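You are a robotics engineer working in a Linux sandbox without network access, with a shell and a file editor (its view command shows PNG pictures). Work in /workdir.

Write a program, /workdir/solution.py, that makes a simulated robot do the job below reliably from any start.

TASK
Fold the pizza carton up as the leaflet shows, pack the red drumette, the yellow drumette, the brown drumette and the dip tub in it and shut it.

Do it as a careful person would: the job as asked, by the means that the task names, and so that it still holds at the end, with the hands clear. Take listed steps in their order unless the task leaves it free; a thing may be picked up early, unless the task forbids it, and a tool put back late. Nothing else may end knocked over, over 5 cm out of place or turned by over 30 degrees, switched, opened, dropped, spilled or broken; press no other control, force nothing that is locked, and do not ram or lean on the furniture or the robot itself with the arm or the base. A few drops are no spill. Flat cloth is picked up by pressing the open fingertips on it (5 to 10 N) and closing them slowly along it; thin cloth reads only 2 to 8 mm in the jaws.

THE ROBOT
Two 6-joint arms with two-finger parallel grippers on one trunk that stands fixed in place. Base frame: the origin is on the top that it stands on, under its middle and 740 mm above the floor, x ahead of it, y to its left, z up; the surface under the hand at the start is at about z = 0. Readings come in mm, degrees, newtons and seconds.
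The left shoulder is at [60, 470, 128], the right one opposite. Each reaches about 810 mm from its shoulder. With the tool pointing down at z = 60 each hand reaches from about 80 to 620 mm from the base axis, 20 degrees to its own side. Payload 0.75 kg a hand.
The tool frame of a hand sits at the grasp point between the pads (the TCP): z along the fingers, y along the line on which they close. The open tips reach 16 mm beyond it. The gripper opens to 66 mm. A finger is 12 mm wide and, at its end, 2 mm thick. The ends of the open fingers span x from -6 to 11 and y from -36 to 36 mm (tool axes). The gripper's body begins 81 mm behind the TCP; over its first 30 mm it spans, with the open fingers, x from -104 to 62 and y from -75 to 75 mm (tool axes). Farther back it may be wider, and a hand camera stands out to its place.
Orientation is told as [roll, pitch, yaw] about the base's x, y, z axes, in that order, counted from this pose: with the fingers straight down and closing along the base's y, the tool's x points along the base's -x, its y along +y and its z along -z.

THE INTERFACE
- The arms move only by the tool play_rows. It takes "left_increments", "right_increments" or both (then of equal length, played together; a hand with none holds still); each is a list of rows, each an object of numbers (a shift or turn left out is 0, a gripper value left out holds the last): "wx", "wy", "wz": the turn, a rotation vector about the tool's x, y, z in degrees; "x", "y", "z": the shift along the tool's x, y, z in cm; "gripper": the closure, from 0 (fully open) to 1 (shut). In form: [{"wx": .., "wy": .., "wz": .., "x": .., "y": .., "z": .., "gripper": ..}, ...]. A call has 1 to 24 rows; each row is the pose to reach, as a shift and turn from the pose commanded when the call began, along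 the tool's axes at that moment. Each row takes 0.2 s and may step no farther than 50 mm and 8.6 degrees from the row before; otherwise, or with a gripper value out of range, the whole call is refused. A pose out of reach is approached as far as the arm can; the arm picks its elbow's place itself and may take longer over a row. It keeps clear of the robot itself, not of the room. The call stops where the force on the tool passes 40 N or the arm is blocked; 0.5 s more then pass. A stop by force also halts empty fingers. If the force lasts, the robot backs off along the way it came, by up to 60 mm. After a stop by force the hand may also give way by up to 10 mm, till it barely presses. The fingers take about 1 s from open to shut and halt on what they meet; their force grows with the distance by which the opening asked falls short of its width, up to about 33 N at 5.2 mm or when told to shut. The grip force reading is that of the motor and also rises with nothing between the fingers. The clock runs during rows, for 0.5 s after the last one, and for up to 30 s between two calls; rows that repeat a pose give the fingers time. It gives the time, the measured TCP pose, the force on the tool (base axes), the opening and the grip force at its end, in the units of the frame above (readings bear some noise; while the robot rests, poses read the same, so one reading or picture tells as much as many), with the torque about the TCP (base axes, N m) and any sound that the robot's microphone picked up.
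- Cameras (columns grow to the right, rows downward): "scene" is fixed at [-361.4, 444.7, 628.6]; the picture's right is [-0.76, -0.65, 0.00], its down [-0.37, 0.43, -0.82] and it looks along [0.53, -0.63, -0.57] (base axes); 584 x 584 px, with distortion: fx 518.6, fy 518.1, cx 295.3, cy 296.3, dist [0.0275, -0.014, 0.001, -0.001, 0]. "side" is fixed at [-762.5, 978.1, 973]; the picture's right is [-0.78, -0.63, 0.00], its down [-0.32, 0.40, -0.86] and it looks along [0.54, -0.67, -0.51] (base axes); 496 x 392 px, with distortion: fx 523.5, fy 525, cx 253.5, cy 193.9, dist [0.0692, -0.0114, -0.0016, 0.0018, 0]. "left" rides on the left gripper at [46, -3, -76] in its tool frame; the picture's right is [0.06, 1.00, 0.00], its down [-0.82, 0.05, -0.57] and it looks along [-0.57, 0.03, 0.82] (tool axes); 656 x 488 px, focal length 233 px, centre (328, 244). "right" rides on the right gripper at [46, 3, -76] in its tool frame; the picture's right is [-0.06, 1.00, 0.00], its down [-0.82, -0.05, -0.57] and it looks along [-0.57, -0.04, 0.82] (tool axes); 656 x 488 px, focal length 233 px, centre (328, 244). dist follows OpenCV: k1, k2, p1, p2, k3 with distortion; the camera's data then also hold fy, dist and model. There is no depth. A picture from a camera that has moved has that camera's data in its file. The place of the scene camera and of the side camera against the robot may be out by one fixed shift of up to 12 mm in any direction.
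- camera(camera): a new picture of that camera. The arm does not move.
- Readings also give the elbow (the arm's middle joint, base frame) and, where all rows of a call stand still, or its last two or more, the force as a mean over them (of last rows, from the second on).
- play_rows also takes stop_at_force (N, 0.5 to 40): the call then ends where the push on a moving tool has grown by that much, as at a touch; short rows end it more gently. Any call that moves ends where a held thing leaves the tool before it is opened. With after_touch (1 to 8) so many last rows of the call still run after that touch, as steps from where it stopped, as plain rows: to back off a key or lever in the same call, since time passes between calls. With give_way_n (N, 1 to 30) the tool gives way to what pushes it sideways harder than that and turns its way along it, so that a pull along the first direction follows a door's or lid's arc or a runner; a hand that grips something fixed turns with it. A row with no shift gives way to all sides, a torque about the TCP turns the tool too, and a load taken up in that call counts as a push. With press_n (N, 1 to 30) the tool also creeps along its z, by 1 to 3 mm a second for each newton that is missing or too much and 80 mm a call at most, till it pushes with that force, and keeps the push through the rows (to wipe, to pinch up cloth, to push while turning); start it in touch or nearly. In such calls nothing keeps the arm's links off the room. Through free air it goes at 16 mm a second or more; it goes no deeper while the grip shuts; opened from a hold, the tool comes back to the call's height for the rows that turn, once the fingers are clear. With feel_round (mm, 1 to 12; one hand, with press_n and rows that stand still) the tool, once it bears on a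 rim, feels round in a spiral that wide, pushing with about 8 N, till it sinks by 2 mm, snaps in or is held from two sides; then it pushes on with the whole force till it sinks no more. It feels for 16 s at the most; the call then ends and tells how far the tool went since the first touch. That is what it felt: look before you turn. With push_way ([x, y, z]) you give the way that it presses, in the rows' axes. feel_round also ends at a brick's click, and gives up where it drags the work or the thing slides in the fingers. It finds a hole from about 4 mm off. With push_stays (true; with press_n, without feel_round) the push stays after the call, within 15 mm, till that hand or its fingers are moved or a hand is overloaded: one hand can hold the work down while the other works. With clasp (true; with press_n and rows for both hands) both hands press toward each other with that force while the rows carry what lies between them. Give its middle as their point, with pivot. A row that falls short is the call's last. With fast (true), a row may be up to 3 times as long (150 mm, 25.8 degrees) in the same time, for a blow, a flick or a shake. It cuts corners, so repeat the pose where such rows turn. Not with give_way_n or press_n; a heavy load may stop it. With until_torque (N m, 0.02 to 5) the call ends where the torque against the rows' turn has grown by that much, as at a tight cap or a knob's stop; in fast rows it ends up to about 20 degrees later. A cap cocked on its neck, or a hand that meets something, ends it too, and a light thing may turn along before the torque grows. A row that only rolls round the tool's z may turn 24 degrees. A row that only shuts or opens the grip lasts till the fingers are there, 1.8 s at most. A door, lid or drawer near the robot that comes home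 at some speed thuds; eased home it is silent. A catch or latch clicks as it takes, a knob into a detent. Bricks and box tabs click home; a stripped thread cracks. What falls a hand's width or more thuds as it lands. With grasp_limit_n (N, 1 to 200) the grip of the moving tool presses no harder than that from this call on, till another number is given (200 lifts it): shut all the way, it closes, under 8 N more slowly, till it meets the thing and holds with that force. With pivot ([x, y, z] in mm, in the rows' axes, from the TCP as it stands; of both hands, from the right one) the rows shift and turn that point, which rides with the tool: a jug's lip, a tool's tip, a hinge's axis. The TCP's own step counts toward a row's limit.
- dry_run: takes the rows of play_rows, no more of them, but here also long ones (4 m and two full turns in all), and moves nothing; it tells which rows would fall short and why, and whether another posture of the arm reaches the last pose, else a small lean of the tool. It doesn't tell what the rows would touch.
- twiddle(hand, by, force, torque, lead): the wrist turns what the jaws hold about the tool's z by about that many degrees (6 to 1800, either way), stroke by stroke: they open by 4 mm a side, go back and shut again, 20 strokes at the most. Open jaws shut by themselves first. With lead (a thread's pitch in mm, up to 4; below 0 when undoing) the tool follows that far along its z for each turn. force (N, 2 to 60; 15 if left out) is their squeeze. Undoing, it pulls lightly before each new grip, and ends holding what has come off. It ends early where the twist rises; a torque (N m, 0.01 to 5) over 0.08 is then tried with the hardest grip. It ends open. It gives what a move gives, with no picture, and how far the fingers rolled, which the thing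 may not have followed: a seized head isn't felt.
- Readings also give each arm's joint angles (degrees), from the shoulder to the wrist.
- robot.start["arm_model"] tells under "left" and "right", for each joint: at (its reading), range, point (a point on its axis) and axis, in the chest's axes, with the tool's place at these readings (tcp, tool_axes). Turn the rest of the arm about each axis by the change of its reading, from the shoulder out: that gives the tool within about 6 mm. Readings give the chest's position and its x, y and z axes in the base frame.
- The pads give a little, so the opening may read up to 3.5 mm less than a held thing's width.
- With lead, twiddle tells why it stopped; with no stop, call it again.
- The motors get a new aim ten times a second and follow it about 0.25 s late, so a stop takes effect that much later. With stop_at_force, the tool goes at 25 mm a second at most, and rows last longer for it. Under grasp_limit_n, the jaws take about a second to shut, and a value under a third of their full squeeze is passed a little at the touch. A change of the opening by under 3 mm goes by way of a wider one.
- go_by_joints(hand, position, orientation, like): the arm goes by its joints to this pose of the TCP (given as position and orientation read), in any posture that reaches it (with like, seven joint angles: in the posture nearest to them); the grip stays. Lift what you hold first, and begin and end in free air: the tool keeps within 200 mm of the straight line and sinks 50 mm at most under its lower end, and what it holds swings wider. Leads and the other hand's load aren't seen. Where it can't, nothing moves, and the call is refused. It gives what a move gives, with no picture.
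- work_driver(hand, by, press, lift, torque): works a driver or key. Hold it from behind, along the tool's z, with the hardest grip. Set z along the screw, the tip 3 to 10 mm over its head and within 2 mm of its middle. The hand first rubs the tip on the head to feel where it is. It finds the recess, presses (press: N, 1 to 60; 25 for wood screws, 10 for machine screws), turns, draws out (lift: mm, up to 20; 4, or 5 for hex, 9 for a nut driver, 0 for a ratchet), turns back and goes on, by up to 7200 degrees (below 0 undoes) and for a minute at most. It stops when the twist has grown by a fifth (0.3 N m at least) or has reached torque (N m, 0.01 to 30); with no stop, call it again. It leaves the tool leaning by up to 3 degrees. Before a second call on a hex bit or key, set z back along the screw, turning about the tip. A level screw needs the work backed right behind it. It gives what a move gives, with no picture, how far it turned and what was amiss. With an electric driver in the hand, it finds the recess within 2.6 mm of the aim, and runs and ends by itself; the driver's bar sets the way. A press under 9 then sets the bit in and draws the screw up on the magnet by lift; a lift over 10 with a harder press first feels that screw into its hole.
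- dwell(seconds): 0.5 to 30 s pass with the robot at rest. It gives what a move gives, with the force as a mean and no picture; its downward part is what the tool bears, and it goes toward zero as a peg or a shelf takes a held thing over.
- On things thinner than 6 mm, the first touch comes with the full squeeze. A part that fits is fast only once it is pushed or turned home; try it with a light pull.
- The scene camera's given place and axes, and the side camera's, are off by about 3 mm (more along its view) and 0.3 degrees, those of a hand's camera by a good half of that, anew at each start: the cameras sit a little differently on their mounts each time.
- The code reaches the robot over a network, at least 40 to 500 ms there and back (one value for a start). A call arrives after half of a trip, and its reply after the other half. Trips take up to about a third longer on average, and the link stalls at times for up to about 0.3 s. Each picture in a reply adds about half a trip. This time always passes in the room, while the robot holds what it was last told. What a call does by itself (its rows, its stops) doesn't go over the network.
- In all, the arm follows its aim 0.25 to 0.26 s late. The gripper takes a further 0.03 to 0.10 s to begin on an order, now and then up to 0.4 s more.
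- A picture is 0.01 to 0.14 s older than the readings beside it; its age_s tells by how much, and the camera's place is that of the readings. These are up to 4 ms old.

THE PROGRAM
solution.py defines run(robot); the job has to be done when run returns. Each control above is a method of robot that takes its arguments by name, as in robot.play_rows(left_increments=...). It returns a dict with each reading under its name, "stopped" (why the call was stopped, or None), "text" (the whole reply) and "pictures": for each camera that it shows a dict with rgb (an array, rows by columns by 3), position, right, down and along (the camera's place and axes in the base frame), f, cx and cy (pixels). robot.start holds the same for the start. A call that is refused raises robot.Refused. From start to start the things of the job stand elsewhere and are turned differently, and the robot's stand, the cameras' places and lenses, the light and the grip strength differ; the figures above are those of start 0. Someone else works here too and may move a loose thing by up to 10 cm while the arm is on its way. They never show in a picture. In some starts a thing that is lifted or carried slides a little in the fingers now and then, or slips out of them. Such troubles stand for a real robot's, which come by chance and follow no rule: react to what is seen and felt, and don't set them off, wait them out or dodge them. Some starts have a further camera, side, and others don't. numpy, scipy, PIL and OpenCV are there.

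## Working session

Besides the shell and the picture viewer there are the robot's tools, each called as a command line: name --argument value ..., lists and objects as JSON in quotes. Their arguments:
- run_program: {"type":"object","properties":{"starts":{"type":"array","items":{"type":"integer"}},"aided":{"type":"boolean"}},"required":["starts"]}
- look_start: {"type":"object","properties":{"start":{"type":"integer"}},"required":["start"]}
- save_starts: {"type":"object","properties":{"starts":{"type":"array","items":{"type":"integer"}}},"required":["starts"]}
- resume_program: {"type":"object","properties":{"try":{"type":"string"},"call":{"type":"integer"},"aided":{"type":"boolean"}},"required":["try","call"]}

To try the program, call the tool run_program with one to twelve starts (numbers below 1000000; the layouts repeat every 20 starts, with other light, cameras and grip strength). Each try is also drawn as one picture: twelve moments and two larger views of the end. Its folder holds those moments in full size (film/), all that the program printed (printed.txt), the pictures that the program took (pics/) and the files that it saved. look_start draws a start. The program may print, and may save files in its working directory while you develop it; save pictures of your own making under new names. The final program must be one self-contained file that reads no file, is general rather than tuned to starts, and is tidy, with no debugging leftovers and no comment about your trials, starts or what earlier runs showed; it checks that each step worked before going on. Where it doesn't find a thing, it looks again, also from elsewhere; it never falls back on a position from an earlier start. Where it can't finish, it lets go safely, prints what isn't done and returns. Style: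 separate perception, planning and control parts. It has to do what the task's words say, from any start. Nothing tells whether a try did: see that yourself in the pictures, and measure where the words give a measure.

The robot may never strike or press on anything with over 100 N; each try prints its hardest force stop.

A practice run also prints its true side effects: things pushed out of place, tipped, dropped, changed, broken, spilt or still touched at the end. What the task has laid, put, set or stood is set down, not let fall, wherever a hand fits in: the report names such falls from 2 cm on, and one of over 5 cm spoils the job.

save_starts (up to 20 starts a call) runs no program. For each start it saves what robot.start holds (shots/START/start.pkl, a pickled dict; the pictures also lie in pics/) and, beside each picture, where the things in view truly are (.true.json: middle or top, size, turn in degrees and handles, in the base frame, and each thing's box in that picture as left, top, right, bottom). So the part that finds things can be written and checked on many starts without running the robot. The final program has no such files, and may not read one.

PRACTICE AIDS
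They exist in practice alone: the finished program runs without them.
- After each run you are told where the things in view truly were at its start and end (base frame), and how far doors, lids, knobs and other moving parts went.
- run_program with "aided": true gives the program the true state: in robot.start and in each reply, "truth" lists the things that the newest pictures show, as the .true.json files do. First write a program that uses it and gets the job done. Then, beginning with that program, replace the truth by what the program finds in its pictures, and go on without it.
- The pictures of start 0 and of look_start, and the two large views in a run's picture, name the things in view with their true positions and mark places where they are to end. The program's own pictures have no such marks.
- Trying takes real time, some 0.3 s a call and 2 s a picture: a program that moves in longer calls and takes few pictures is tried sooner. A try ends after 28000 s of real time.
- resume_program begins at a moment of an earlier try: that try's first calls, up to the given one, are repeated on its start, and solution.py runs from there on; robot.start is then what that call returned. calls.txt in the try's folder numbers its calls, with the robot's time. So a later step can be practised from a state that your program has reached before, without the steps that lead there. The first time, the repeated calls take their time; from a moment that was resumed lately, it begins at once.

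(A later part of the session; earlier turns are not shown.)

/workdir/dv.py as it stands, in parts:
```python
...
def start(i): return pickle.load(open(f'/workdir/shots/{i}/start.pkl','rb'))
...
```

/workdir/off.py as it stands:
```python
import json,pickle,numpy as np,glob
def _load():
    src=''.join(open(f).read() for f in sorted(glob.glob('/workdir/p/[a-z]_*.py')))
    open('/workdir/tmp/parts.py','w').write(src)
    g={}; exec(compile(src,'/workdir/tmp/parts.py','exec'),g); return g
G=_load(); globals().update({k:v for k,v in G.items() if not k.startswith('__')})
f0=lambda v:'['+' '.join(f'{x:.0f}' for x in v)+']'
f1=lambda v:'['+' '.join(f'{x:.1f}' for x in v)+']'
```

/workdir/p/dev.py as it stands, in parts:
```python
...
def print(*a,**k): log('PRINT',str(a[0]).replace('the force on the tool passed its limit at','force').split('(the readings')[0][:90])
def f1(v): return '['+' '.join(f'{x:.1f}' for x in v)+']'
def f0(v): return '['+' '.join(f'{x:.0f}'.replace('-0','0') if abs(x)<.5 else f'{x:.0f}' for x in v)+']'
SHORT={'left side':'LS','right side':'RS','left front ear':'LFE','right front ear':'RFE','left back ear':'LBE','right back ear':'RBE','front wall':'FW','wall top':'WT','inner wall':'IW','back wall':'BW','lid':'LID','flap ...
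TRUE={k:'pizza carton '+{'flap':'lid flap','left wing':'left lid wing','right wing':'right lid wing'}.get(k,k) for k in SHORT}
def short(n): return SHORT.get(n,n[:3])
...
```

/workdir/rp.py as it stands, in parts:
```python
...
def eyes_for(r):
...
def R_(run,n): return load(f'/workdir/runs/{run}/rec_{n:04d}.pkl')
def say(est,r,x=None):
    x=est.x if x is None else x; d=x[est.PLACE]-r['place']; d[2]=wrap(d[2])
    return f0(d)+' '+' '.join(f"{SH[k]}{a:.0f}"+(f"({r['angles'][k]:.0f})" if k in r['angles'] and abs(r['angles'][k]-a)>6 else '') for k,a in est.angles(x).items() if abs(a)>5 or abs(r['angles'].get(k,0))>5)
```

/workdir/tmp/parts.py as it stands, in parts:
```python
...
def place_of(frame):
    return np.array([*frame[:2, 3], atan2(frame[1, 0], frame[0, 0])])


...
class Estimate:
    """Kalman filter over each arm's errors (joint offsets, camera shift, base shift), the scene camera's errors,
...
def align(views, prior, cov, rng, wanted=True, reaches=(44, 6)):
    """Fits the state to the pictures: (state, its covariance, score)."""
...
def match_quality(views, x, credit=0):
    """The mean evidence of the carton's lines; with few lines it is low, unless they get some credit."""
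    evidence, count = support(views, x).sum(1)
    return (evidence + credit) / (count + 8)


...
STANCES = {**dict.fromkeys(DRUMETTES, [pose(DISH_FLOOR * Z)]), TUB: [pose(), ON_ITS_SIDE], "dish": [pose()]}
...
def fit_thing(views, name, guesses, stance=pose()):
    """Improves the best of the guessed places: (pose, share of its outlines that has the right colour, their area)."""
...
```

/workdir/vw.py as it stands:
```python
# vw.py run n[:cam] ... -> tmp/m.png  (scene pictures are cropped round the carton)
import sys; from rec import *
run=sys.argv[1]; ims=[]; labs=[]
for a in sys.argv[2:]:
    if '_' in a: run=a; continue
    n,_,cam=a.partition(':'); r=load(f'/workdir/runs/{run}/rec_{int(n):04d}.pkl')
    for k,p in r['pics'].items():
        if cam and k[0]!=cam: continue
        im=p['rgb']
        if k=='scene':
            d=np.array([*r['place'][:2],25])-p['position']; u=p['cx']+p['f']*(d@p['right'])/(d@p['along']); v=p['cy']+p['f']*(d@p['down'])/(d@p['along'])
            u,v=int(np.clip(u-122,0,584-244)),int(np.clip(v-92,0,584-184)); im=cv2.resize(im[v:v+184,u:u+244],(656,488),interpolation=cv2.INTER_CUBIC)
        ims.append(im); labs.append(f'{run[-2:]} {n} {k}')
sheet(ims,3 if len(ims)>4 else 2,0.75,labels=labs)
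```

View /workdir/tmp/m.png

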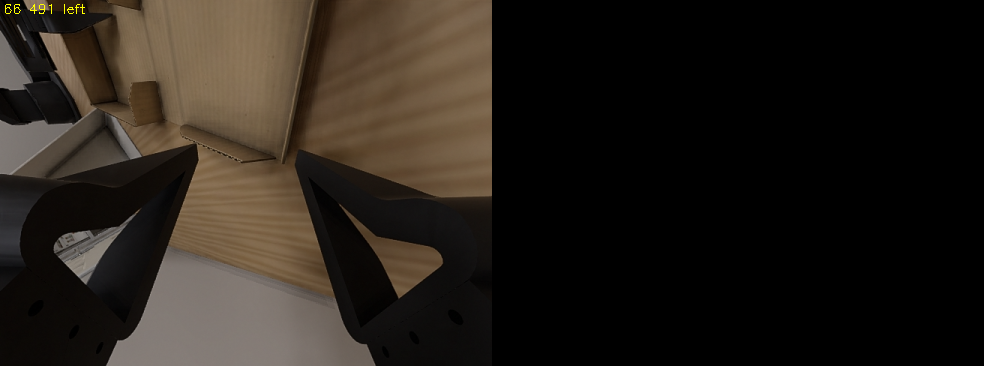

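```bash
cd /workdir && cat p/c_t_view.py p/c_u_carton.py; cat rp.py
```

```text
# ======================================================================================
# Perception: pictures
# ======================================================================================

TABLE = np.array([[-40, -580], [700, 780]])


class View:
    """A picture, with its brightness and tints counted from those of the table and the card on it."""

    def __init__(self, name, picture, estimate):
        self.name, self.picture, self.estimate, self.given = name, picture, estimate, read_camera(picture)
        red, green, blue = np.moveaxis(np.log(cv2.GaussianBlur(picture["rgb"].astype(np.float32), (0, 0), 0.6) + 3), 2, 0)
        tints = np.dstack([(red + green + blue) / 3, red - blue, red - green])
        spots = self.on_plane(np.dstack(np.indices(red.shape)[::-1]), 0.0)[..., :2]
        self.on_table = ((TABLE[0] < spots) & (spots < TABLE[1])).all(-1)
        wood = np.vstack([tints[self.on_table][::31], np.tile([4.7, 0.4, 0.18], (60, 1))])
        wood = wood[wood[:, 0] > np.percentile(wood[:, 0], 90) - 0.8]
        wood = wood[np.abs(wood[:, 1] - np.percentile(wood[:, 1], 75, method="nearest")) < 0.15]
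        self.light, self.warmth, self.redness = np.moveaxis(tints - np.median(wood, 0).astype(np.float32), 2, 0)
        light, warmth = (cv2.GaussianBlur(layer, (0, 0), 1.0) for layer in (self.light, self.warmth))
        self.brown = warmth > -0.19 + 0.3 * np.clip(-light - 0.3, 0, 1.3)
        self.robot = cv2.morphologyEx((~self.brown & (light < -0.3)).astype(np.uint8), cv2.MORPH_OPEN, np.ones((4, 4))) > 0
        self.layers = np.dstack([self.light, self.redness - 0.15 * self.warmth, self.brown, ~self.robot]).astype(np.float32)
        self._colours = {}

    def colours(self, colour):
        if colour not in self._colours:
            self._colours[colour] = colour_map(self, colour).astype(np.float32)
        return self._colours[colour]

    def camera(self, x=None):
        return self.estimate.camera(self.name, self.given, x)

    def pixels(self, points):
        """(column, row) of points in the camera's frame; far outside the picture for those that it can't see."""
        picture = self.picture
        x, y = np.moveaxis(points[..., :2] / np.maximum(points[..., 2:], 1e-3), -1, 0)
        k1, k2, p1, p2, k3 = picture.get("dist", np.zeros(5))
        r2 = np.minimum(x * x + y * y, 1.5)
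        scale = 1 + r2 * (k1 + r2 * (k2 + r2 * k3))
        x, y = x * scale + 2 * p1 * x * y + p2 * (r2 + 2 * x * x), y * scale + 2 * p2 * x * y + p1 * (r2 + 2 * y * y)
        pixels = np.stack([picture["f"] * x + picture["cx"], picture.get("fy", picture["f"]) * y + picture["cy"]], -1) - 0.5
        return np.where(points[..., 2:] > 15, np.clip(pixels, -3000, 3000), -3000)

    def on_plane(self, pixels, height):
        """Where the rays through pixels come down to a height, the lens's distortion aside."""
        camera, picture = self.camera(), self.picture
        slopes = (pixels + 0.5 - [picture["cx"], picture["cy"]]) / picture["f"]
        rays = slopes @ camera[:3, :2].T + camera[:3, 2]
        return camera[:3, 3] + rays * (camera[2, 3] - height) / np.maximum(-rays[..., 2:], 1e-3)

    def shows(self, pixels):
        return ((pixels > 2) & (pixels < np.array(self.light.shape[::-1]) - 3)).all(-1)


def sample(image, pixels):
    """An image's values at any array of pixels; 0 outside it."""
    count = pixels.size // 2
    rows = np.resize(pixels.astype(np.float32), (count // 4096 + 1, 4096, 2))
    values = cv2.remap(image, rows, None, cv2.INTER_LINEAR).reshape(-1, *image.shape[2:])
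    return values[:count].reshape(*pixels.shape[:-1], *image.shape[2:])


# ======================================================================================
# Perception: the carton, from its edges and creases
# ======================================================================================

RIM, CREASE, SLOT = range(3)
PIXEL_STEP = 0.5
WALL_TOP = list(PANELS).index("wall top")  # seen from inside, its two creases look like one

# How a kind of line looks: the weights of these cues in the log of its odds.
#                      none  thin  tint  dashed shaded lighter wide  redder sharp
#                            dip   step         inside inside  dip          step
LOOKS = np.array([[-2.7, 1.0, 2.6, 0.4, 0.5, 1.5, 0.5, 2.6, 1.3],  # slot
                  [-2.6, 3.8, 1.2, -4.1, -0.1, 1.7, 2.2, -3.2, 0.6],  # flat crease
                  [-1.4, 1.5, 0.6, -0.5, 1.9, -1.0, 1.2, -1.5, 1.5],  # inner corner
                  [-1.7, 0.9, 2.5, 1.8, -1.0, 0.5, 0.6, -1.1, 0.5],  # cut face, raised
                  [-1.6, -0.1, 2.5, -0.6, -0.6, 3.6, 1.8, -0.6, 0.8],  # cut face on the table
                  [-1.6, 0.3, 3.1, -0.5, -0.8, 0.6, 0.7, -0.7, 0.9],  # outline, raised
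                  [-2.9, 1.0, 2.1, -0.3, 2.9, -4.4, 1.5, 0.2, 0.6],  # foot of a wall
                  [-1.9, -0.9, 4.9, -0.4, -0.7, 2.6, 1.3, -1.4, 0.8]])  # outline on the table
MAP_CORNER, MAP_SIZE = np.array([-150, -200]), np.array([300, 550])


def _panel_map():
    """For each mm of the flat blank, the number of the panel there, or -1."""
    numbers = np.full(MAP_SIZE[::-1], -1, np.int16)
    for number, panel in enumerate(PANELS.values()):
        cv2.fillPoly(numbers, [np.rint(16 * (panel["outline"] - MAP_CORNER)).astype(np.int32)], number, shift=4)
    return numbers


PANEL_MAP = _panel_map()


def panel_at(points):
    x, y = np.moveaxis(np.clip(np.rint(points - MAP_CORNER), 0, MAP_SIZE - 1).astype(int), -1, 0)
    return PANEL_MAP[y, x]


def _marks():
    """Short pieces of the blank's lines: their panel, the one next to it, kind, middle, half length and inward way."""
    marks = []

    def add(number, a, b, kind=None):
        count, inward = max(1, round(norm(b - a) / 24)), (b - a)[::-1] * [-1, 1] / norm(b - a)
        for middle in np.linspace(a, b, 2 * count + 1)[1::2] if norm(b - a) > 12 else []:
            inward = inward if panel_at(middle + 2 * inward) == number else -inward
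            beyond = number if kind else panel_at(middle - 1.4 * inward)
            if beyond <= number:
                marks.append((number, beyond if beyond >= 0 else number, kind or (CREASE if 0 <= beyond < number else RIM),
                              [*middle, 0], [*(b - a) / (2 * count), 0], [*inward, 0]))

    for number, panel in enumerate(PANELS.values()):
        for a, b in zip(panel["outline"], np.roll(panel["outline"], 1, 0)):
            add(number, a, b)
    for sign in (1, -1):
        add(0, np.array([34 * sign, -79.3]), np.array([67 * sign, -79.3]), SLOT)
    return [np.array(column) for column in zip(*marks)]


MARK_PANEL, MARK_PARENT, MARK_KIND, MARK_MIDDLE, MARK_HALF, MARK_INWARD = _marks()


def panels_in_view(view, x):
    """The panels' poses in the camera's frame, for a row of states."""
    return np.array([inv(view.camera(state)) @ flat_pose(state[Estimate.PLACE]) @ np.array(list(panel_frames(view.estimate.angles(state)).values()))
                     for state in x])


def carry(frames, points):
    return (frames[..., :3, :3] @ points[..., None])[..., 0] + frames[..., :3, 3]


class Lines:
    """The marks that a camera sees of the carton in any of a row of states, as dark bands or as outlines."""

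    def __init__(self, view, states, wanted=True):
        frames = panels_in_view(view, states)
        eye = inv(frames)[..., :3, 3]
        facing = (eye - [0, 0, CARD / 2])[..., 2]
        inside, parent_inside = facing[:, MARK_PANEL] > 0, facing[:, MARK_PARENT] > 0
        bent = np.clip(np.c_[np.zeros(len(states)), states[:, Estimate.ANGLES]][:, MARK_PANEL], 0, 110)
        cut_face = (MARK_KIND == RIM) & (((eye[:, MARK_PANEL] - MARK_MIDDLE) * MARK_INWARD).sum(-1) < 0)
        groove = (MARK_KIND == SLOT) | (MARK_KIND == CREASE) & inside & parent_inside

        # A line lies along a face's border; a band reaches across the cut face, or to both sides of a groove.
        spot = MARK_MIDDLE + CARD * Z * np.where(cut_face, 0.5, inside)[..., None]
        spot = spot + MARK_INWARD * (groove * CARD / 2 * np.tan(np.radians(bent / 2)))[..., None]
        across = np.where(cut_face[..., None], CARD / 2 * Z, 1.8 * MARK_INWARD * groove[..., None])
        own = frames[:, MARK_PANEL]
        middle = carry(own, spot)
        centre, a, b, edge, within = (view.pixels(carry(own, spot + way)) for way in (0, -MARK_HALF, MARK_HALF, across, 10 * MARK_INWARD))
        length = norm(b - a, axis=-1) + 1e-6
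        normal = (b - a)[..., ::-1] * [-1, 1] / length[..., None]
        depth = ((within - centre) * normal).sum(-1)
        seen = wanted & view.shows(a) & view.shows(b) & (length > 6) & (cut_face | (np.abs(depth) > 1.2))
        seen &= (MARK_KIND == RIM) | groove & inside & (MARK_PANEL != WALL_TOP) | ~inside & (bent > 25)

        state, mark = np.nonzero(seen)
        eyes, ends = eye[state], carry(inv(frames)[state], middle[seen][:, None])
        share = (CARD / 2 - ends[..., 2]) / (eyes[..., 2] - ends[..., 2])
        hidden = (panel_at((ends + share[..., None] * (eyes - ends))[..., :2]) == np.arange(len(PANELS))) & (share > 0) & (share < 1)
        hidden[np.arange(len(mark)), MARK_PANEL[mark]] = False
        seen[state, mark] = ~hidden.any(-1)

        self.view, (self.state, self.mark) = view, np.nonzero(seen)
        self.spot, self.centre, self.half = spot[seen], centre[seen], (b - a)[seen] / 2
        self.normal = (normal * np.where(depth < 0, -1, 1)[..., None])[seen]
        self.width = np.abs(((edge - centre) * normal).sum(-1))[seen]
        raised = carry((inv(frames[:, :1]) @ frames)[:, MARK_PANEL], spot)[..., 2] > 5
        kinds = [MARK_KIND == SLOT, groove & (bent < 8), groove, cut_face & raised, cut_face, raised, MARK_KIND == CREASE]
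        self.looks = LOOKS[np.select(kinds, range(len(kinds)), len(kinds))[seen]]
        self.weight = np.minimum(length[seen] / 16, 1)
        self.scale = view.picture["f"] / middle[seen][:, 2]

    def slopes(self, states):
        """How far each line lies across from where it is now, in each of these states."""
        moved = self.view.pixels(carry(panels_in_view(self.view, states)[:, MARK_PANEL[self.mark]], self.spot))
        return ((moved - self.centre) * self.normal).sum(-1).T

    def evidence(self, offsets):
        """For each line, shifted by each offset: the log of the odds that it is there; 0 where it would be hidden."""
        across = np.arange(offsets[0] - 15, offsets[-1] + 15, PIXEL_STEP)
        strips = sample(self.view.layers, self.centre[:, None, None] + self.half[:, None, None] * np.linspace(-0.9, 0.9, 11)[:, None, None]
                        + self.normal[:, None, None] * across[:, None])
        dashes = np.minimum(np.abs(np.diff(strips[..., 0], axis=1)), 0.25).mean(1)
        sums, rows = np.cumsum(np.dstack([strips.mean(1), dashes]), 1), np.arange(len(strips))[:, None]

        def mean(near, far):
            first, last = (np.rint((offsets + bound - across[0]) / PIXEL_STEP).astype(int) for bound in (near, far))
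            return (sums[rows, last] - sums[rows, first - 1]) / (last - first + 1)[..., None]

        # Five strips side by side, the line's own in the middle, from the outside to the inside.
        w = np.clip(self.width, 0.5, 7)[:, None]
        light, tint, brown, free, dashes = np.moveaxis(np.array([
            mean(-w - 7, -w - 3), mean(-w - 2.5, -w - 1), mean(-w, w), mean(w + 1, w + 2.5), mean(w + 3, w + 7)]), -1, 0)
        cues = np.tanh([((light[1] + light[3]) / 2 - light[2]) / 0.04, np.abs(tint[1] - tint[3]) / 0.03,
                        (dashes[2] - dashes[::4].max(0)) / 0.04, (light[4] - light[3]) / 0.15, (light[3] - light[2]) / 0.25,
                        (light[::4].min(0) - light[2]) / 0.05, (tint[2] - tint[::4].max(0)) / 0.02,
                        (np.abs(light[1] - light[3]) - np.abs(light[::4] - light[1:4:2]).max(0)) / 0.08])
        odds = self.looks[:, :1] + np.einsum("lc,clo->lo", self.looks[:, 1:], cues)
        return np.clip(0.7 * odds, -0.8, 2.0) * self.weight[:, None] * (free[1:4].min(0) > 0.85) * (brown[3] > 0.6)


def best_match(slopes, offsets, evidence, noise, start, rng, count=240):
    """Finds the state (in units of its spread) at which the lines fall on most evidence. Many guesses go through
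    the lines one by one, each as a Kalman filter that draws one of the line's peaks, or none."""
    rows = np.arange(len(slopes))[:, None]
    peaks = np.where(evidence >= ndimage.maximum_filter1d(evidence, 5, axis=1), evidence, -9)
    best = np.argsort(-peaks, 1)[:, :5]
    spots = offsets[best] + slopes @ start[:, None]
    masses = np.maximum(np.exp(peaks[rows, best]) - 1, 0) * noise[:, None]
    floor = np.exp(np.minimum(ndimage.minimum_filter1d(evidence, 17, axis=1), 0))

    def at(table, lines, z):
        return table[lines, np.clip(np.rint(((z - start) @ slopes[lines].T - offsets[0]) / PIXEL_STEP).astype(int), 0, len(offsets) - 1)]

    z, cov, logs = np.zeros((count, slopes.shape[1])), np.tile(np.eye(slopes.shape[1]), (count, 1, 1)), np.zeros(count)
    for line in np.argsort(-masses.max(1) / noise * rng.uniform(0.2, 1, len(noise))):
        pull = cov @ slopes[line]
        spread = pull @ slopes[line] + noise[line] ** 2
        miss = spots[line] - (z @ slopes[line])[:, None]
        odds = np.c_[masses[line] * np.exp(-miss ** 2 / (2 * spread[:, None])) / np.sqrt(spread[:, None]), at(floor, line, z)].cumsum(1)
        drawn = (odds < odds[:, -1:] * rng.random((count, 1))).sum(1)
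        gain = pull * ((drawn < 5) / spread)[:, None]
        z += gain * miss[np.arange(count), drawn % 5][:, None]
        cov -= gain[:, :, None] * pull[:, None, :]
        logs += 0.4 * np.log(odds[:, -1])
        shares = np.exp(logs - logs.max())
        if shares.sum() ** 2 < 0.3 * count * (shares ** 2).sum():
            kept = np.searchsorted(shares.cumsum() / shares.sum(), (np.arange(count) + 0.5) / count)
            z, cov, logs = z[kept], cov[kept], np.zeros(count)
    scores = at(ndimage.maximum_filter1d(evidence, 3, axis=1), rows[:, 0], z).sum(1) - 0.5 * (z ** 2).sum(1)
    return z[scores.argmax()], cov[scores.argmax()], scores.max()


def align(views, prior, cov, rng, wanted=True, reaches=(44, 6)):
    """Fits the state to the pictures: (state, its covariance, score)."""
    values, ways = np.linalg.eigh(cov)
    root = ways * np.sqrt(np.maximum(values, 0))
    z, found = np.zeros(len(prior)), (prior, cov, 0.0)
    for reach in reaches:
        x, offsets = prior + root @ z, np.arange(-reach, reach + 0.1, PIXEL_STEP)
        seen = [lines for lines in (Lines(view, x[None], wanted) for view in views) if len(lines.mark)]
        if not seen:
            break
        slopes = np.vstack([lines.slopes(x + 0.01 * root.T) for lines in seen]) / 0.01
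        evidence = np.vstack([lines.evidence(offsets) for lines in seen])
        noise = np.concatenate([0.6 + 0.35 * lines.scale + 0.25 * lines.width for lines in seen])
        useful = evidence.any(1)
        _, sizes, basis = np.linalg.svd(slopes[useful] / noise[useful, None], full_matrices=False)
        basis = basis[sizes > 0.3]
        if not len(basis):
            break
        part, part_cov, score = best_match(slopes[useful] @ basis.T, offsets, evidence[useful], noise[useful], basis @ z, rng)
        z = part @ basis
        found = prior + root @ z, cov - root @ basis.T @ (np.eye(len(basis)) - part_cov) @ basis @ root.T, score
    return found


def support(views, x):
    """For each panel, the evidence of its own lines at this state, and their number."""
    sums = np.zeros((2, len(PANELS)))
    for lines in (Lines(view, x[None]) for view in views):
        if len(lines.mark):
            evidence = lines.evidence(np.arange(-1, 1.1, PIXEL_STEP)).max(1)
            sums += [np.bincount(MARK_PANEL[lines.mark], values, len(PANELS)) for values in (evidence, lines.weight * (evidence != 0))]
    return sums


def match_quality(views, x, credit=0):
    """The mean evidence of the carton's lines; with few lines it is low, unless they get some credit."""
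    evidence, count = support(views, x).sum(1)
    return (evidence + credit) / (count + 8)


def is_convincing(views, x):
    """The carton's parallel lines also match when it is taken to lie a panel's width aside, but not in every picture."""
    return match_quality(views, x) > 1.0 and all(match_quality([view], x, 12) > 1.14 for view in views)


def fit_carton(views, estimate, moved, before, rng):
    """Aligns the carton: (quality, state, covariance). Where a panel's lines aren't borne out, other angles are
    tried for it, also with the other moved panels as they were before."""
    def in_doubt(panel):
        evidence, count = support(views, best)[:, list(PANELS).index(panel)]
        return evidence < 1.1 * max(count, 3) if panel in moved else count > 3 and evidence < 0.2 * count

    def worth(fit):
        return fit[2] - np.minimum(np.abs(fit[0] - estimate.x)[estimate.ANGLES] / 5, 6).sum()

    x, cov, score = align(views, estimate.x, estimate.cov, rng)
    best, slots = x, [estimate.slot(panel) for panel in moved]
    for panel in filter(in_doubt, estimate.CREASES) if match_quality(views, x) > 0.1 else []:
        slot = estimate.slot(panel)
        near, bases = 2 * cov, np.array([best, best])
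        near[[*slots, slot], [*slots, slot]] += 16
        bases[1, slots] = before[slots]
        guesses = np.repeat(bases[:1 + (np.delete(np.abs(bases[1] - best), slot).max() > 15)], 12, 0)
        guesses[:, slot] = np.resize([best[slot], *np.linspace(3, 133 if panel.endswith("ear") else 88, 11)], len(guesses))
        best = max((align(views, guess, near, rng, reaches=(20,)) for guess in guesses), key=worth)[0]
    changed = estimate.ANGLES.start + np.nonzero(np.abs(best - x)[estimate.ANGLES] > 5)[0]
    if len(changed):
        prior, spread = estimate.x.copy(), estimate.cov.copy()
        prior[changed] = best[changed]
        spread[changed, changed] += 16
        x, cov, _ = max((x, cov, score), align(views, prior, spread, rng), key=worth)
    return match_quality(views, x), x, cov
# replay helper for new-format records
from off import *
from rec import load,recs,sheet
import time
SH={'left side':'LS','right side':'RS','left front ear':'LFE','right front ear':'RFE','left back ear':'LBE','right back ear':'RBE','front wall':'FW','wall top':'WT','inner wall':'IW','back wall':'BW','lid':'LID','flap':'FL','left wing':'LW','right wing':'RW'}
def eyes_for(r):
    est=Estimate.__new__(Estimate); est.mount=r['mount']
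    if r['pre']: est.x,est.cov=r['pre'][0].copy(),r['pre'][1].copy()
    else: est.x=r['x'].copy(); est.cov=np.eye(len(est.x))
    class R:
        start={'pictures':{}}
        def camera(s,camera): 
            if camera not in r['pics']: raise KeyError(camera)
            return {'pictures':r['pics']}
    class Rm:
        def set(*a): pass
    e=Eyes(R(),est,Rm())
    if r['pre']: e.before,e.unsure,e.handled=r['pre'][2],set(r['pre'][3]),r['pre'][4]
    e.things=dict(r['seen']); e.views=[View(k,p,est) for k,p in r['pics'].items()]
    return e
def R_(run,n): return load(f'/workdir/runs/{run}/rec_{n:04d}.pkl')
def say(est,r,x=None):
    x=est.x if x is None else x; d=x[est.PLACE]-r['place']; d[2]=wrap(d[2])
    return f0(d)+' '+' '.join(f"{SH[k]}{a:.0f}"+(f"({r['angles'][k]:.0f})" if k in r['angles'] and abs(r['angles'][k]-a)>6 else '') for k,a in est.angles(x).items() if abs(a)>5 or abs(r['angles'].get(k,0))>5)
```

```bash
cd /workdir && cat p/c_v_things.py; cat rec.py; ls runs/098_start72 | grep rec_05 | head -20 | tr '\n' ' '; grep -o '5[3-6][0-9] red[^;]*' runs/098_start72/log.txt | head -14 | tr '\n' ';'; ls runs/098_start73 | grep rec_00 | tr '\n' ' '
```

```text
# ======================================================================================
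# Perception: the loose things, from their outlines and colours
# ======================================================================================

TUB = "dip tub"
DRUMETTES = ("red drumette", "yellow drumette", "brown drumette")
DISH_FLOOR = 4.0
LEAFLET_SIZE, LEAFLET_RIDGE = (420, 193, 265), 55.0
AROUND = np.arange(0, 360, 22.5)


def _club(*sections):
    return np.vstack([np.c_[np.full(len(AROUND), x), radius * cos(AROUND), 14 + 0.77 * radius * sin(AROUND)] for x, radius in sections])


def _disc(radius, *heights):
    return np.vstack([np.c_[radius * cos(AROUND), radius * sin(AROUND), np.full(len(AROUND), z)] for z in heights])


def _corners(xs, ys, z):
    return np.array(list(itertools.product(xs, ys, [z])), float)


# Each thing as convex parts in its own frame, with their colours; a later part covers an earlier one.
SHAPES = {name: [(_club((-41, 3), (-38, 10), (-32, 15.5), (-22, 18), (-10, 16.5), (19, 7.5)), name),
                 (_club((15, 7), (34, 8.2), (40.5, 5.5)), name)] for name in DRUMETTES}
SHAPES[TUB] = [(np.vstack([_disc(19.5, 0), _disc(24, 28)]), "grey"), (_disc(26, 28, 33), "blue"), (_disc(20.5, 33), "white")]
SHAPES["dish"] = [(np.vstack([_disc(14, 11) + corner for corner in _corners((-48.5, 48.5), (-86, 86), 0)]), "dish")]
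SHAPES["leaflet"] = [(_corners((-210, 210), (-96, 96), 5), "leaflet"),
                     (np.vstack([_corners((-210, 210), [-96], 0), _corners((-210, 210), [LEAFLET_RIDGE], 265)]), "leaflet")]
ON_ITS_SIDE = pose((16, 0, 19), turn(Z, 180) @ turn(Y, 77))
STANCES = {**dict.fromkeys(DRUMETTES, [pose(DISH_FLOOR * Z)]), TUB: [pose(), ON_ITS_SIDE], "dish": [pose()]}
FACE_AREA = {**dict.fromkeys(DRUMETTES, 2000), TUB: 2100, "dish": 25000}


def colour_map(view, colour):
    """1 where a pixel has a colour, -1 where it hasn't, 0 where that can't be told."""
    def above(layer, level, width):
        return np.clip((layer - level) / width, -1, 1)

    light, red, yellow = view.light, view.redness, view.warmth - view.redness
    if colour in ("dish", "leaflet"):
        pale = ndimage.binary_fill_holes(~view.brown & ~view.robot)
        for name in DRUMETTES if colour == "dish" else ():
            pale |= view.colours(name) > 0
        return np.where(pale, view.on_table, -1.0 * view.brown)
    match = np.min({
        "red drumette": lambda: [above(red, 0.62, 0.12)],
        "yellow drumette": lambda: [above(yellow, 0.45, 0.1), above(light, -1.3, 0.2)],
        "brown drumette": lambda: [above(red - np.maximum(yellow, 0), 0.13, 0.08), above(-red, -0.72, 0.1), above(-light, 0.45, 0.15),
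                                   above(light, -2.2, 0.2)],
        "blue": lambda: [above(-red, 0.28, 0.06), above(light, -1.4, 0.2)],
        "grey": lambda: [above(-view.warmth, 0.14, 0.08), above(red, -0.28, 0.06), above(light, -1.2, 0.2)],
        "white": lambda: [above(-view.warmth, 0.25, 0.08), above(light, -0.3, 0.15)],
    }[colour](), 0)
    return np.where(view.robot & (match < 0), 0, match) * {"blue": 1.5, "grey": 0.2}.get(colour, 1)


def thing_scores(views, name, poses):
    """For each pose of a thing: the sum of the right colours within its outlines, and the most that it could be."""
    sums = np.zeros((2, len(poses)))
    for view in views:
        frames, shrink = inv(view.camera()) @ poses, 3 if name == "leaflet" else 1
        points = [apply(frames, part) for part, _ in SHAPES[name]]
        maps = [view.colours(colour)[shrink // 2::shrink, shrink // 2::shrink] for _, colour in SHAPES[name]]
        outlines = [(view.pixels(np.maximum(part, [-np.inf, -np.inf, 16])) + 0.5) / shrink - 0.5 for part in points]
        every, from_below = np.concatenate(outlines, 1), inv(frames)[:, 2, 3] < 33
        lows, highs = (np.clip(corner, 0, maps[0].shape[::-1]).astype(int) for corner in (every.min(1), every.max(1) + 2))
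        for i in np.nonzero((highs > lows).all(1) & (points[0][..., 2].max(1) > 40))[0]:
            window = np.s_[lows[i, 1]:highs[i, 1], lows[i, 0]:highs[i, 0]]
            labels = np.zeros(maps[0][window].shape, np.uint8)
            parts = list(enumerate(outlines, 1))
            for label, outline in parts[1::-1] if from_below[i] else parts:
                cv2.fillConvexPoly(labels, cv2.convexHull((8 * (outline[i] - lows[i])).astype(np.int32)), label, shift=3)
            for label, colours in enumerate(maps, 1):
                values = colours[window][labels == label]
                sums[:, i] += values.sum(), np.abs(values).sum()
    return sums


def fit_thing(views, name, guesses, stance=pose()):
    """Improves the best of the guessed places: (pose, share of its outlines that has the right colour, their area)."""
    def poses(places):
        return flat_pose(places) @ stance

    def scores(places):
        return thing_scores(views, name, poses(places))

    free = [1, 1, name != TUB or stance[2, 2] < 1]  # an upright tub looks the same however it is turned
    ways = np.vstack([np.zeros(3), np.eye(3), -np.eye(3)]) * free * [1, 1, {"leaflet": 0.4, "dish": 0.7}.get(name, 2)]
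    fits = []
    for place in guesses[np.argsort(-scores(guesses)[0])[:4]] * free:
        step = 16.0 if name in ("leaflet", "dish") else 6.0
        while step > 0.5:
            best = scores(place + step * ways)[0].argmax()
            place, step = place + step * ways[best], step if best else step / 2
        fits.append(place)
    sums = scores(np.array(fits))
    best = sums[0].argmax()
    return poses(fits[best]), 0.5 + 0.5 * sums[0, best] / max(sums[1, best], 1), sums[1, best]


def colour_spots(view, colour, height):
    """Where the strongest patches of a colour lie over the table."""
    patches = cv2.GaussianBlur(np.maximum(view.colours(colour), 0) * view.on_table, (0, 0), 8)
    rows, columns = np.nonzero((patches == ndimage.maximum_filter(patches, 15)) & (patches > 0.02))
    return view.on_plane(np.c_[columns, rows][np.argsort(-patches[rows, columns])[:6]], height)


def places_around(spots, *radii):
    """Places in rings round each spot, turned in all ways."""
    return (spots[:, None] * [1, 1, 0] + np.vstack([np.c_[_disc(radius, 0)[:, :2], AROUND] for radius in radii])).reshape(-1, 3)


def sight_thing(views, name, spots):
    """The best sighting of a small thing or of the dish, near these spots or wherever its colour shows; or None."""
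    sightings = []
    for view in views:
        guesses = [*spots] if name == "dish" else [*spots, *colour_spots(view, *(("blue", 33) if name == TUB else (name, 18)))]
        for rank, stance in enumerate(STANCES[name] if guesses else []):
            found, share, area = fit_thing([view], name, places_around(np.array(guesses), *((-10, 2, 14, 26) if rank else [14])), stance)
            full = FACE_AREA[name] * (view.picture["f"] / norm(view.camera()[:3, 3] - found[:3, 3])) ** 2
            if share > {"dish": 0.8, TUB: 0.7}.get(name, 0.6) and area > max(0.25 * full, 60):
                sightings.append(((share - 0.5) * area * 0.85 ** rank, found))
    return max(sightings, key=lambda sighting: sighting[0])[1] if sightings else None


def leaflet_places():
    """Places all over the table at which the leaflet shows its face to the robot."""
    places = np.array(list(itertools.product(range(100, 700, 50), range(-500, 501, 50), range(0, 360, 15))), float)
    return places[cos(places[:, 2] + 90 - atan2(places[:, 1], places[:, 0])) > 0.2]


def blank_places(view, count):
    """The places at which the flat blank's outline best parts card from wood, which is redder."""
    cell, pad = 8.0, 46
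    x, y = (np.arange(low - pad * cell, high + pad * cell, cell) for low, high in TABLE.T)
    points = np.stack(np.meshgrid(x, y, [CARD], indexing="ij"), -1).reshape(-1, 3)
    brown = view.brown.astype(np.float32)
    smooth = cv2.GaussianBlur(np.dstack([view.layers[..., 1] * brown, brown]), (0, 0), 2.0)
    tint, cover = sample(smooth, view.pixels(apply(inv(view.camera()), points))).reshape(len(x), len(y), 2).transpose(2, 0, 1)
    tint = sliding_window_view(np.where(cover > 0.8, tint, np.nan), (len(x) - 2 * pad, len(y) - 2 * pad))
    outer = panel_at(MARK_MIDDLE[:, :2] - 11 * MARK_INWARD[:, :2]) < 0
    yaws, scores = np.arange(0, 360, 3), []
    for yaw in yaws:
        inside, outside = (np.rint(apply(flat_pose([0, 0, yaw]), (MARK_MIDDLE + far * MARK_INWARD)[outer]) / cell).astype(int).T + pad for far in (10, -10))
        scores.append(np.nansum(np.tanh((tint[outside[0], outside[1]] - tint[inside[0], inside[1]]) / 0.025), 0))
    scores = np.array(scores)
    peaks = np.argwhere(scores == ndimage.maximum_filter(scores, 7, mode="wrap"))
    turns, rows, columns = peaks[np.argsort(-scores[tuple(peaks.T)])[:count]].T
    return np.c_[x[rows + pad], y[columns + pad], yaws[turns]]
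import pickle,glob,numpy as np,cv2
def recs(run): return sorted(glob.glob(f'/workdir/runs/{run}/rec_*.pkl'))
def load(f):
    r=pickle.load(open(f,'rb'))
    for p in r['pics'].values(): p['rgb']=cv2.imdecode(np.frombuffer(p['rgb'],np.uint8),1)
    r['hand']=([k for k in r['pics'] if k!='scene']+['scene'])[0]
    return r
def sheet(ims,cols,scale=1,out='/workdir/tmp/m.png',labels=None):
    ims=[cv2.resize(np.clip(i,0,255).astype(np.uint8),None,fx=scale,fy=scale,interpolation=cv2.INTER_AREA if scale<1 else cv2.INTER_CUBIC) for i in ims]
    h=max(i.shape[0] for i in ims); w=max(i.shape[1] for i in ims); rows=(len(ims)+cols-1)//cols
    W=np.zeros((rows*h,cols*w,3),np.uint8)
    for k,i in enumerate(ims):
        if i.ndim==2: i=np.dstack([i]*3)
        i=np.ascontiguousarray(i)
        if labels: cv2.putText(i,str(labels[k]),(3,13),0,.45,(255,255,0),1)
        W[k//cols*h:k//cols*h+i.shape[0],k%cols*w:k%cols*w+i.shape[1]]=i
    cv2.imwrite(out,W[:,:,::-1])
rec_0507.pkl rec_0510.pkl rec_0517.pkl rec_0524.pkl rec_0527.pkl rec_0532.pkl rec_0535.pkl rec_0537.pkl rec_0541.pkl rec_0544.pkl rec_0546.pkl rec_0549.pkl rec_0551.pkl rec_0554.pkl rec_0557.pkl rec_0559.pkl rec_0562.pkl rec_0564.pkl rec_0566.pkl rec_0570.pkl 535 red;537 red[-21 5 -178];541 red;544 red;546 red[-21 5 -180];551 red[-22 4 -178];554 red;557 red;559 red[-22 4 -178];564 red;566 red[-22 3 -177];rec_0007.pkl rec_0011.pkl rec_0015.pkl rec_0018.pkl rec_0020.pkl rec_0022.pkl rec_0026.pkl rec_0028.pkl rec_0035.pkl rec_0040.pkl rec_0049.pkl rec_0052.pkl rec_0066.pkl rec_0069.pkl rec_0080.pkl rec_0083.pkl rec_0095.pkl rec_0098.pkl 
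```

```bash
cd /workdir && python3 vw.py 098_start72 535 537 098_start73 7 11:r 15:l
```

```text
(no output)
```

View /workdir/tmp/m.png

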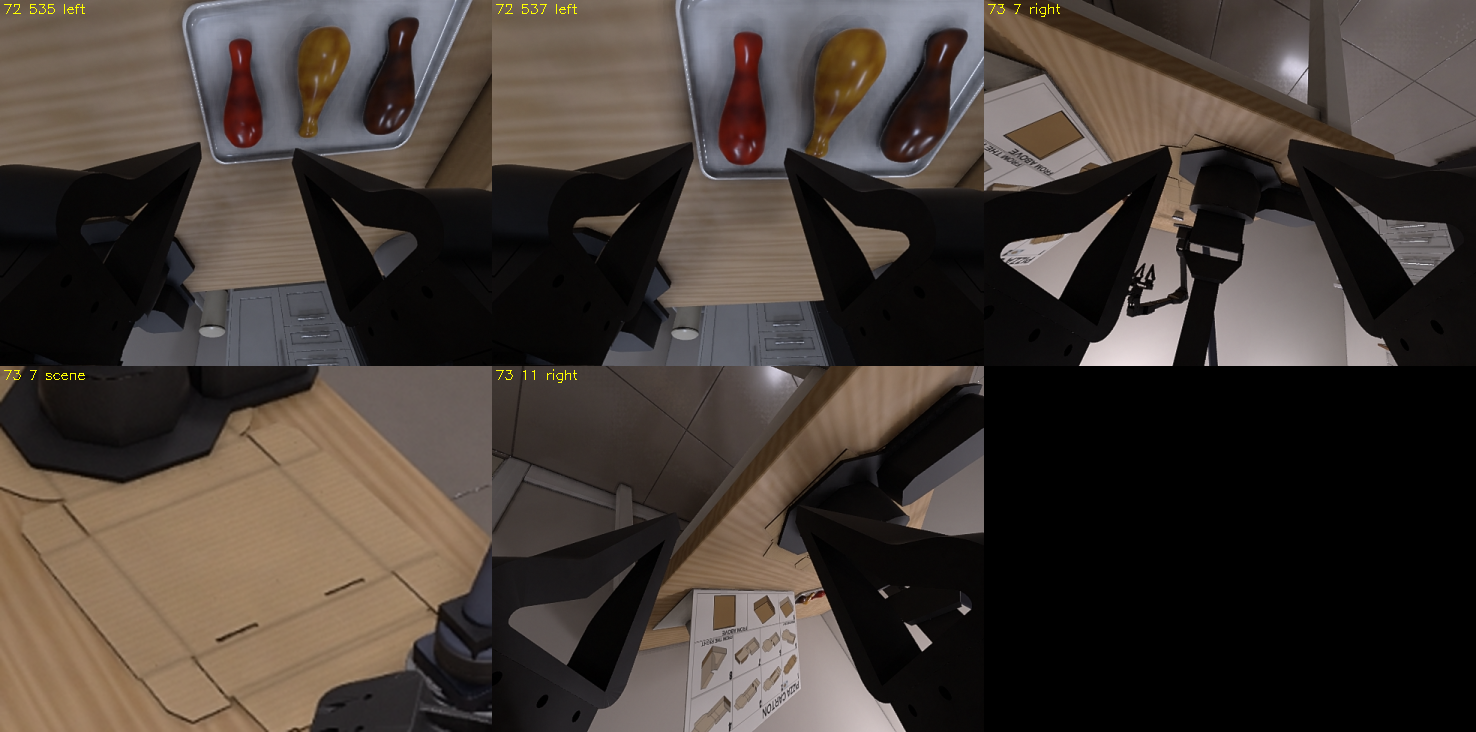

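```bash
cd /workdir && cat > d1.py <<'E'
from rp import *
import dv
e0=Estimate(dv.start(13))
for n in (7,11,15,18,22,35,49,52,69,83,98):
    r=R_('098_start73',n)
    if r['what']!='check': continue
    e=eyes_for(r); est=e.estimate; V=e.views
    o=f"{n} {[v.name[0] for v in V]} q{match_quality(V,r['x']):.2f} {[round(match_quality([v],r['x'],12),2) for v in V]} {f1(r['x'][12:24])}"
    if n>30:
        x,cov=est.x.copy(),est.cov.copy(); s=slice(12,24); x[s]=0; cov[s]=0; cov[:,s]=0; cov[s,s]=e0.cov[s,s]; cov[est.PLACE,est.PLACE]+=np.diag([4,4,.5])
        x,cov,sc=align(V,x,cov,e.rng); o+=f"\n   fresh q{match_quality(V,x):.2f} {f1(x[12:24])} {say(est,r,x)}"
    print(o.replace('np.float64',''))
r=R_('098_start72',537); e=eyes_for(r); v=e.views[0]; t=r['things']['red drumette']; P=np.array([[*t['centre'][:2],t['yaw']]])
for g in (P,P+[-21,5,180]):
    f,share,area=fit_thing([v],'red drumette',g,STANCES['red drumette'][0]); print(f0(place_of(f)-P[0]),share,area,(2*share-1)*area)
E
python3 d1.py
```

```text
7 ['r', 's'] q1.40 [(0.62), (1.8)] [0.2 -0.0 0.1 0.4 4.3 -1.2 -0.3 -0.2 -0.1 14.0 0.4 0.2]
11 ['r', 's'] q1.24 [(0.4), (1.8)] [0.1 0.2 0.3 -0.0 4.5 -1.6 2.7 -0.6 0.4 14.8 0.5 -0.1]
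15 ['r', 's'] q1.27 [(0.4), (1.83)] [-0.1 0.2 0.3 0.0 4.6 -2.1 1.6 -0.7 0.2 15.0 0.3 0.1]
18 ['l'] q1.61 [(1.78)] [0.1 -0.1 0.7 1.0 4.8 -1.4 1.4 -0.6 1.8 15.4 4.3 -0.1]
22 ['l'] q1.61 [(1.79)] [0.2 -0.1 0.7 1.1 4.8 -1.4 1.4 -0.6 1.9 15.5 4.4 -0.1]
49 ['r', 's'] q1.41 [(0.74), (1.84)] [-0.4 -0.3 1.2 0.0 5.3 -2.1 1.3 -0.4 7.4 18.9 2.8 0.5]
   fresh q1.65 [0.0 0.3 0.4 -1.0 -2.5 -0.8 -0.1 0.3 1.6 -8.0 -0.3 -0.9] [2 -3 1] 
52 ['r', 's'] q1.01 [(0.14), (1.8)] [0.3 -0.2 1.2 -0.2 5.4 -1.9 2.1 -0.7 8.1 18.6 2.7 0.6]
   fresh q1.56 [0.3 0.4 0.3 -1.2 -2.9 -0.9 0.0 0.3 1.3 -10.4 0.2 -0.7] [-2 -3 1] 
69 ['r', 's'] q0.96 [(0.07), (1.77)] [0.6 -0.2 1.2 -0.3 5.4 -2.1 1.9 -0.7 8.0 18.6 2.8 0.0]
   fresh q1.45 [0.3 0.1 0.1 -0.5 -1.8 -1.1 -0.0 0.3 0.2 -6.5 0.0 -0.1] [-2 -3 0] 
83 ['r', 's'] q1.00 [(0.24), (1.71)] [0.8 -0.3 1.1 -0.4 5.3 -2.1 1.8 -0.6 8.3 18.4 2.9 -0.8]
   fresh q1.51 [0.4 0.4 0.3 -1.7 -2.9 -0.1 -0.3 0.5 1.1 -11.2 0.4 -0.6] [-2 -2 0] 
98 ['r', 's'] q1.42 [(0.75), (1.85)] [0.7 -0.5 1.0 -0.4 5.2 -2.1 2.3 -1.0 8.7 18.3 3.0 -2.7]
   fresh q1.63 [0.2 0.4 0.4 -0.5 -2.8 -0.1 -0.5 0.2 1.6 -10.0 -0.2 -0.9] [-4 -3 -0] 
[-1 2 0] 0.8697320798450772 7940.315673828125 5871.578857421876
[-22 5 180] 0.7984607921951732 6064.2811279296875 3619.9002990722656
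```

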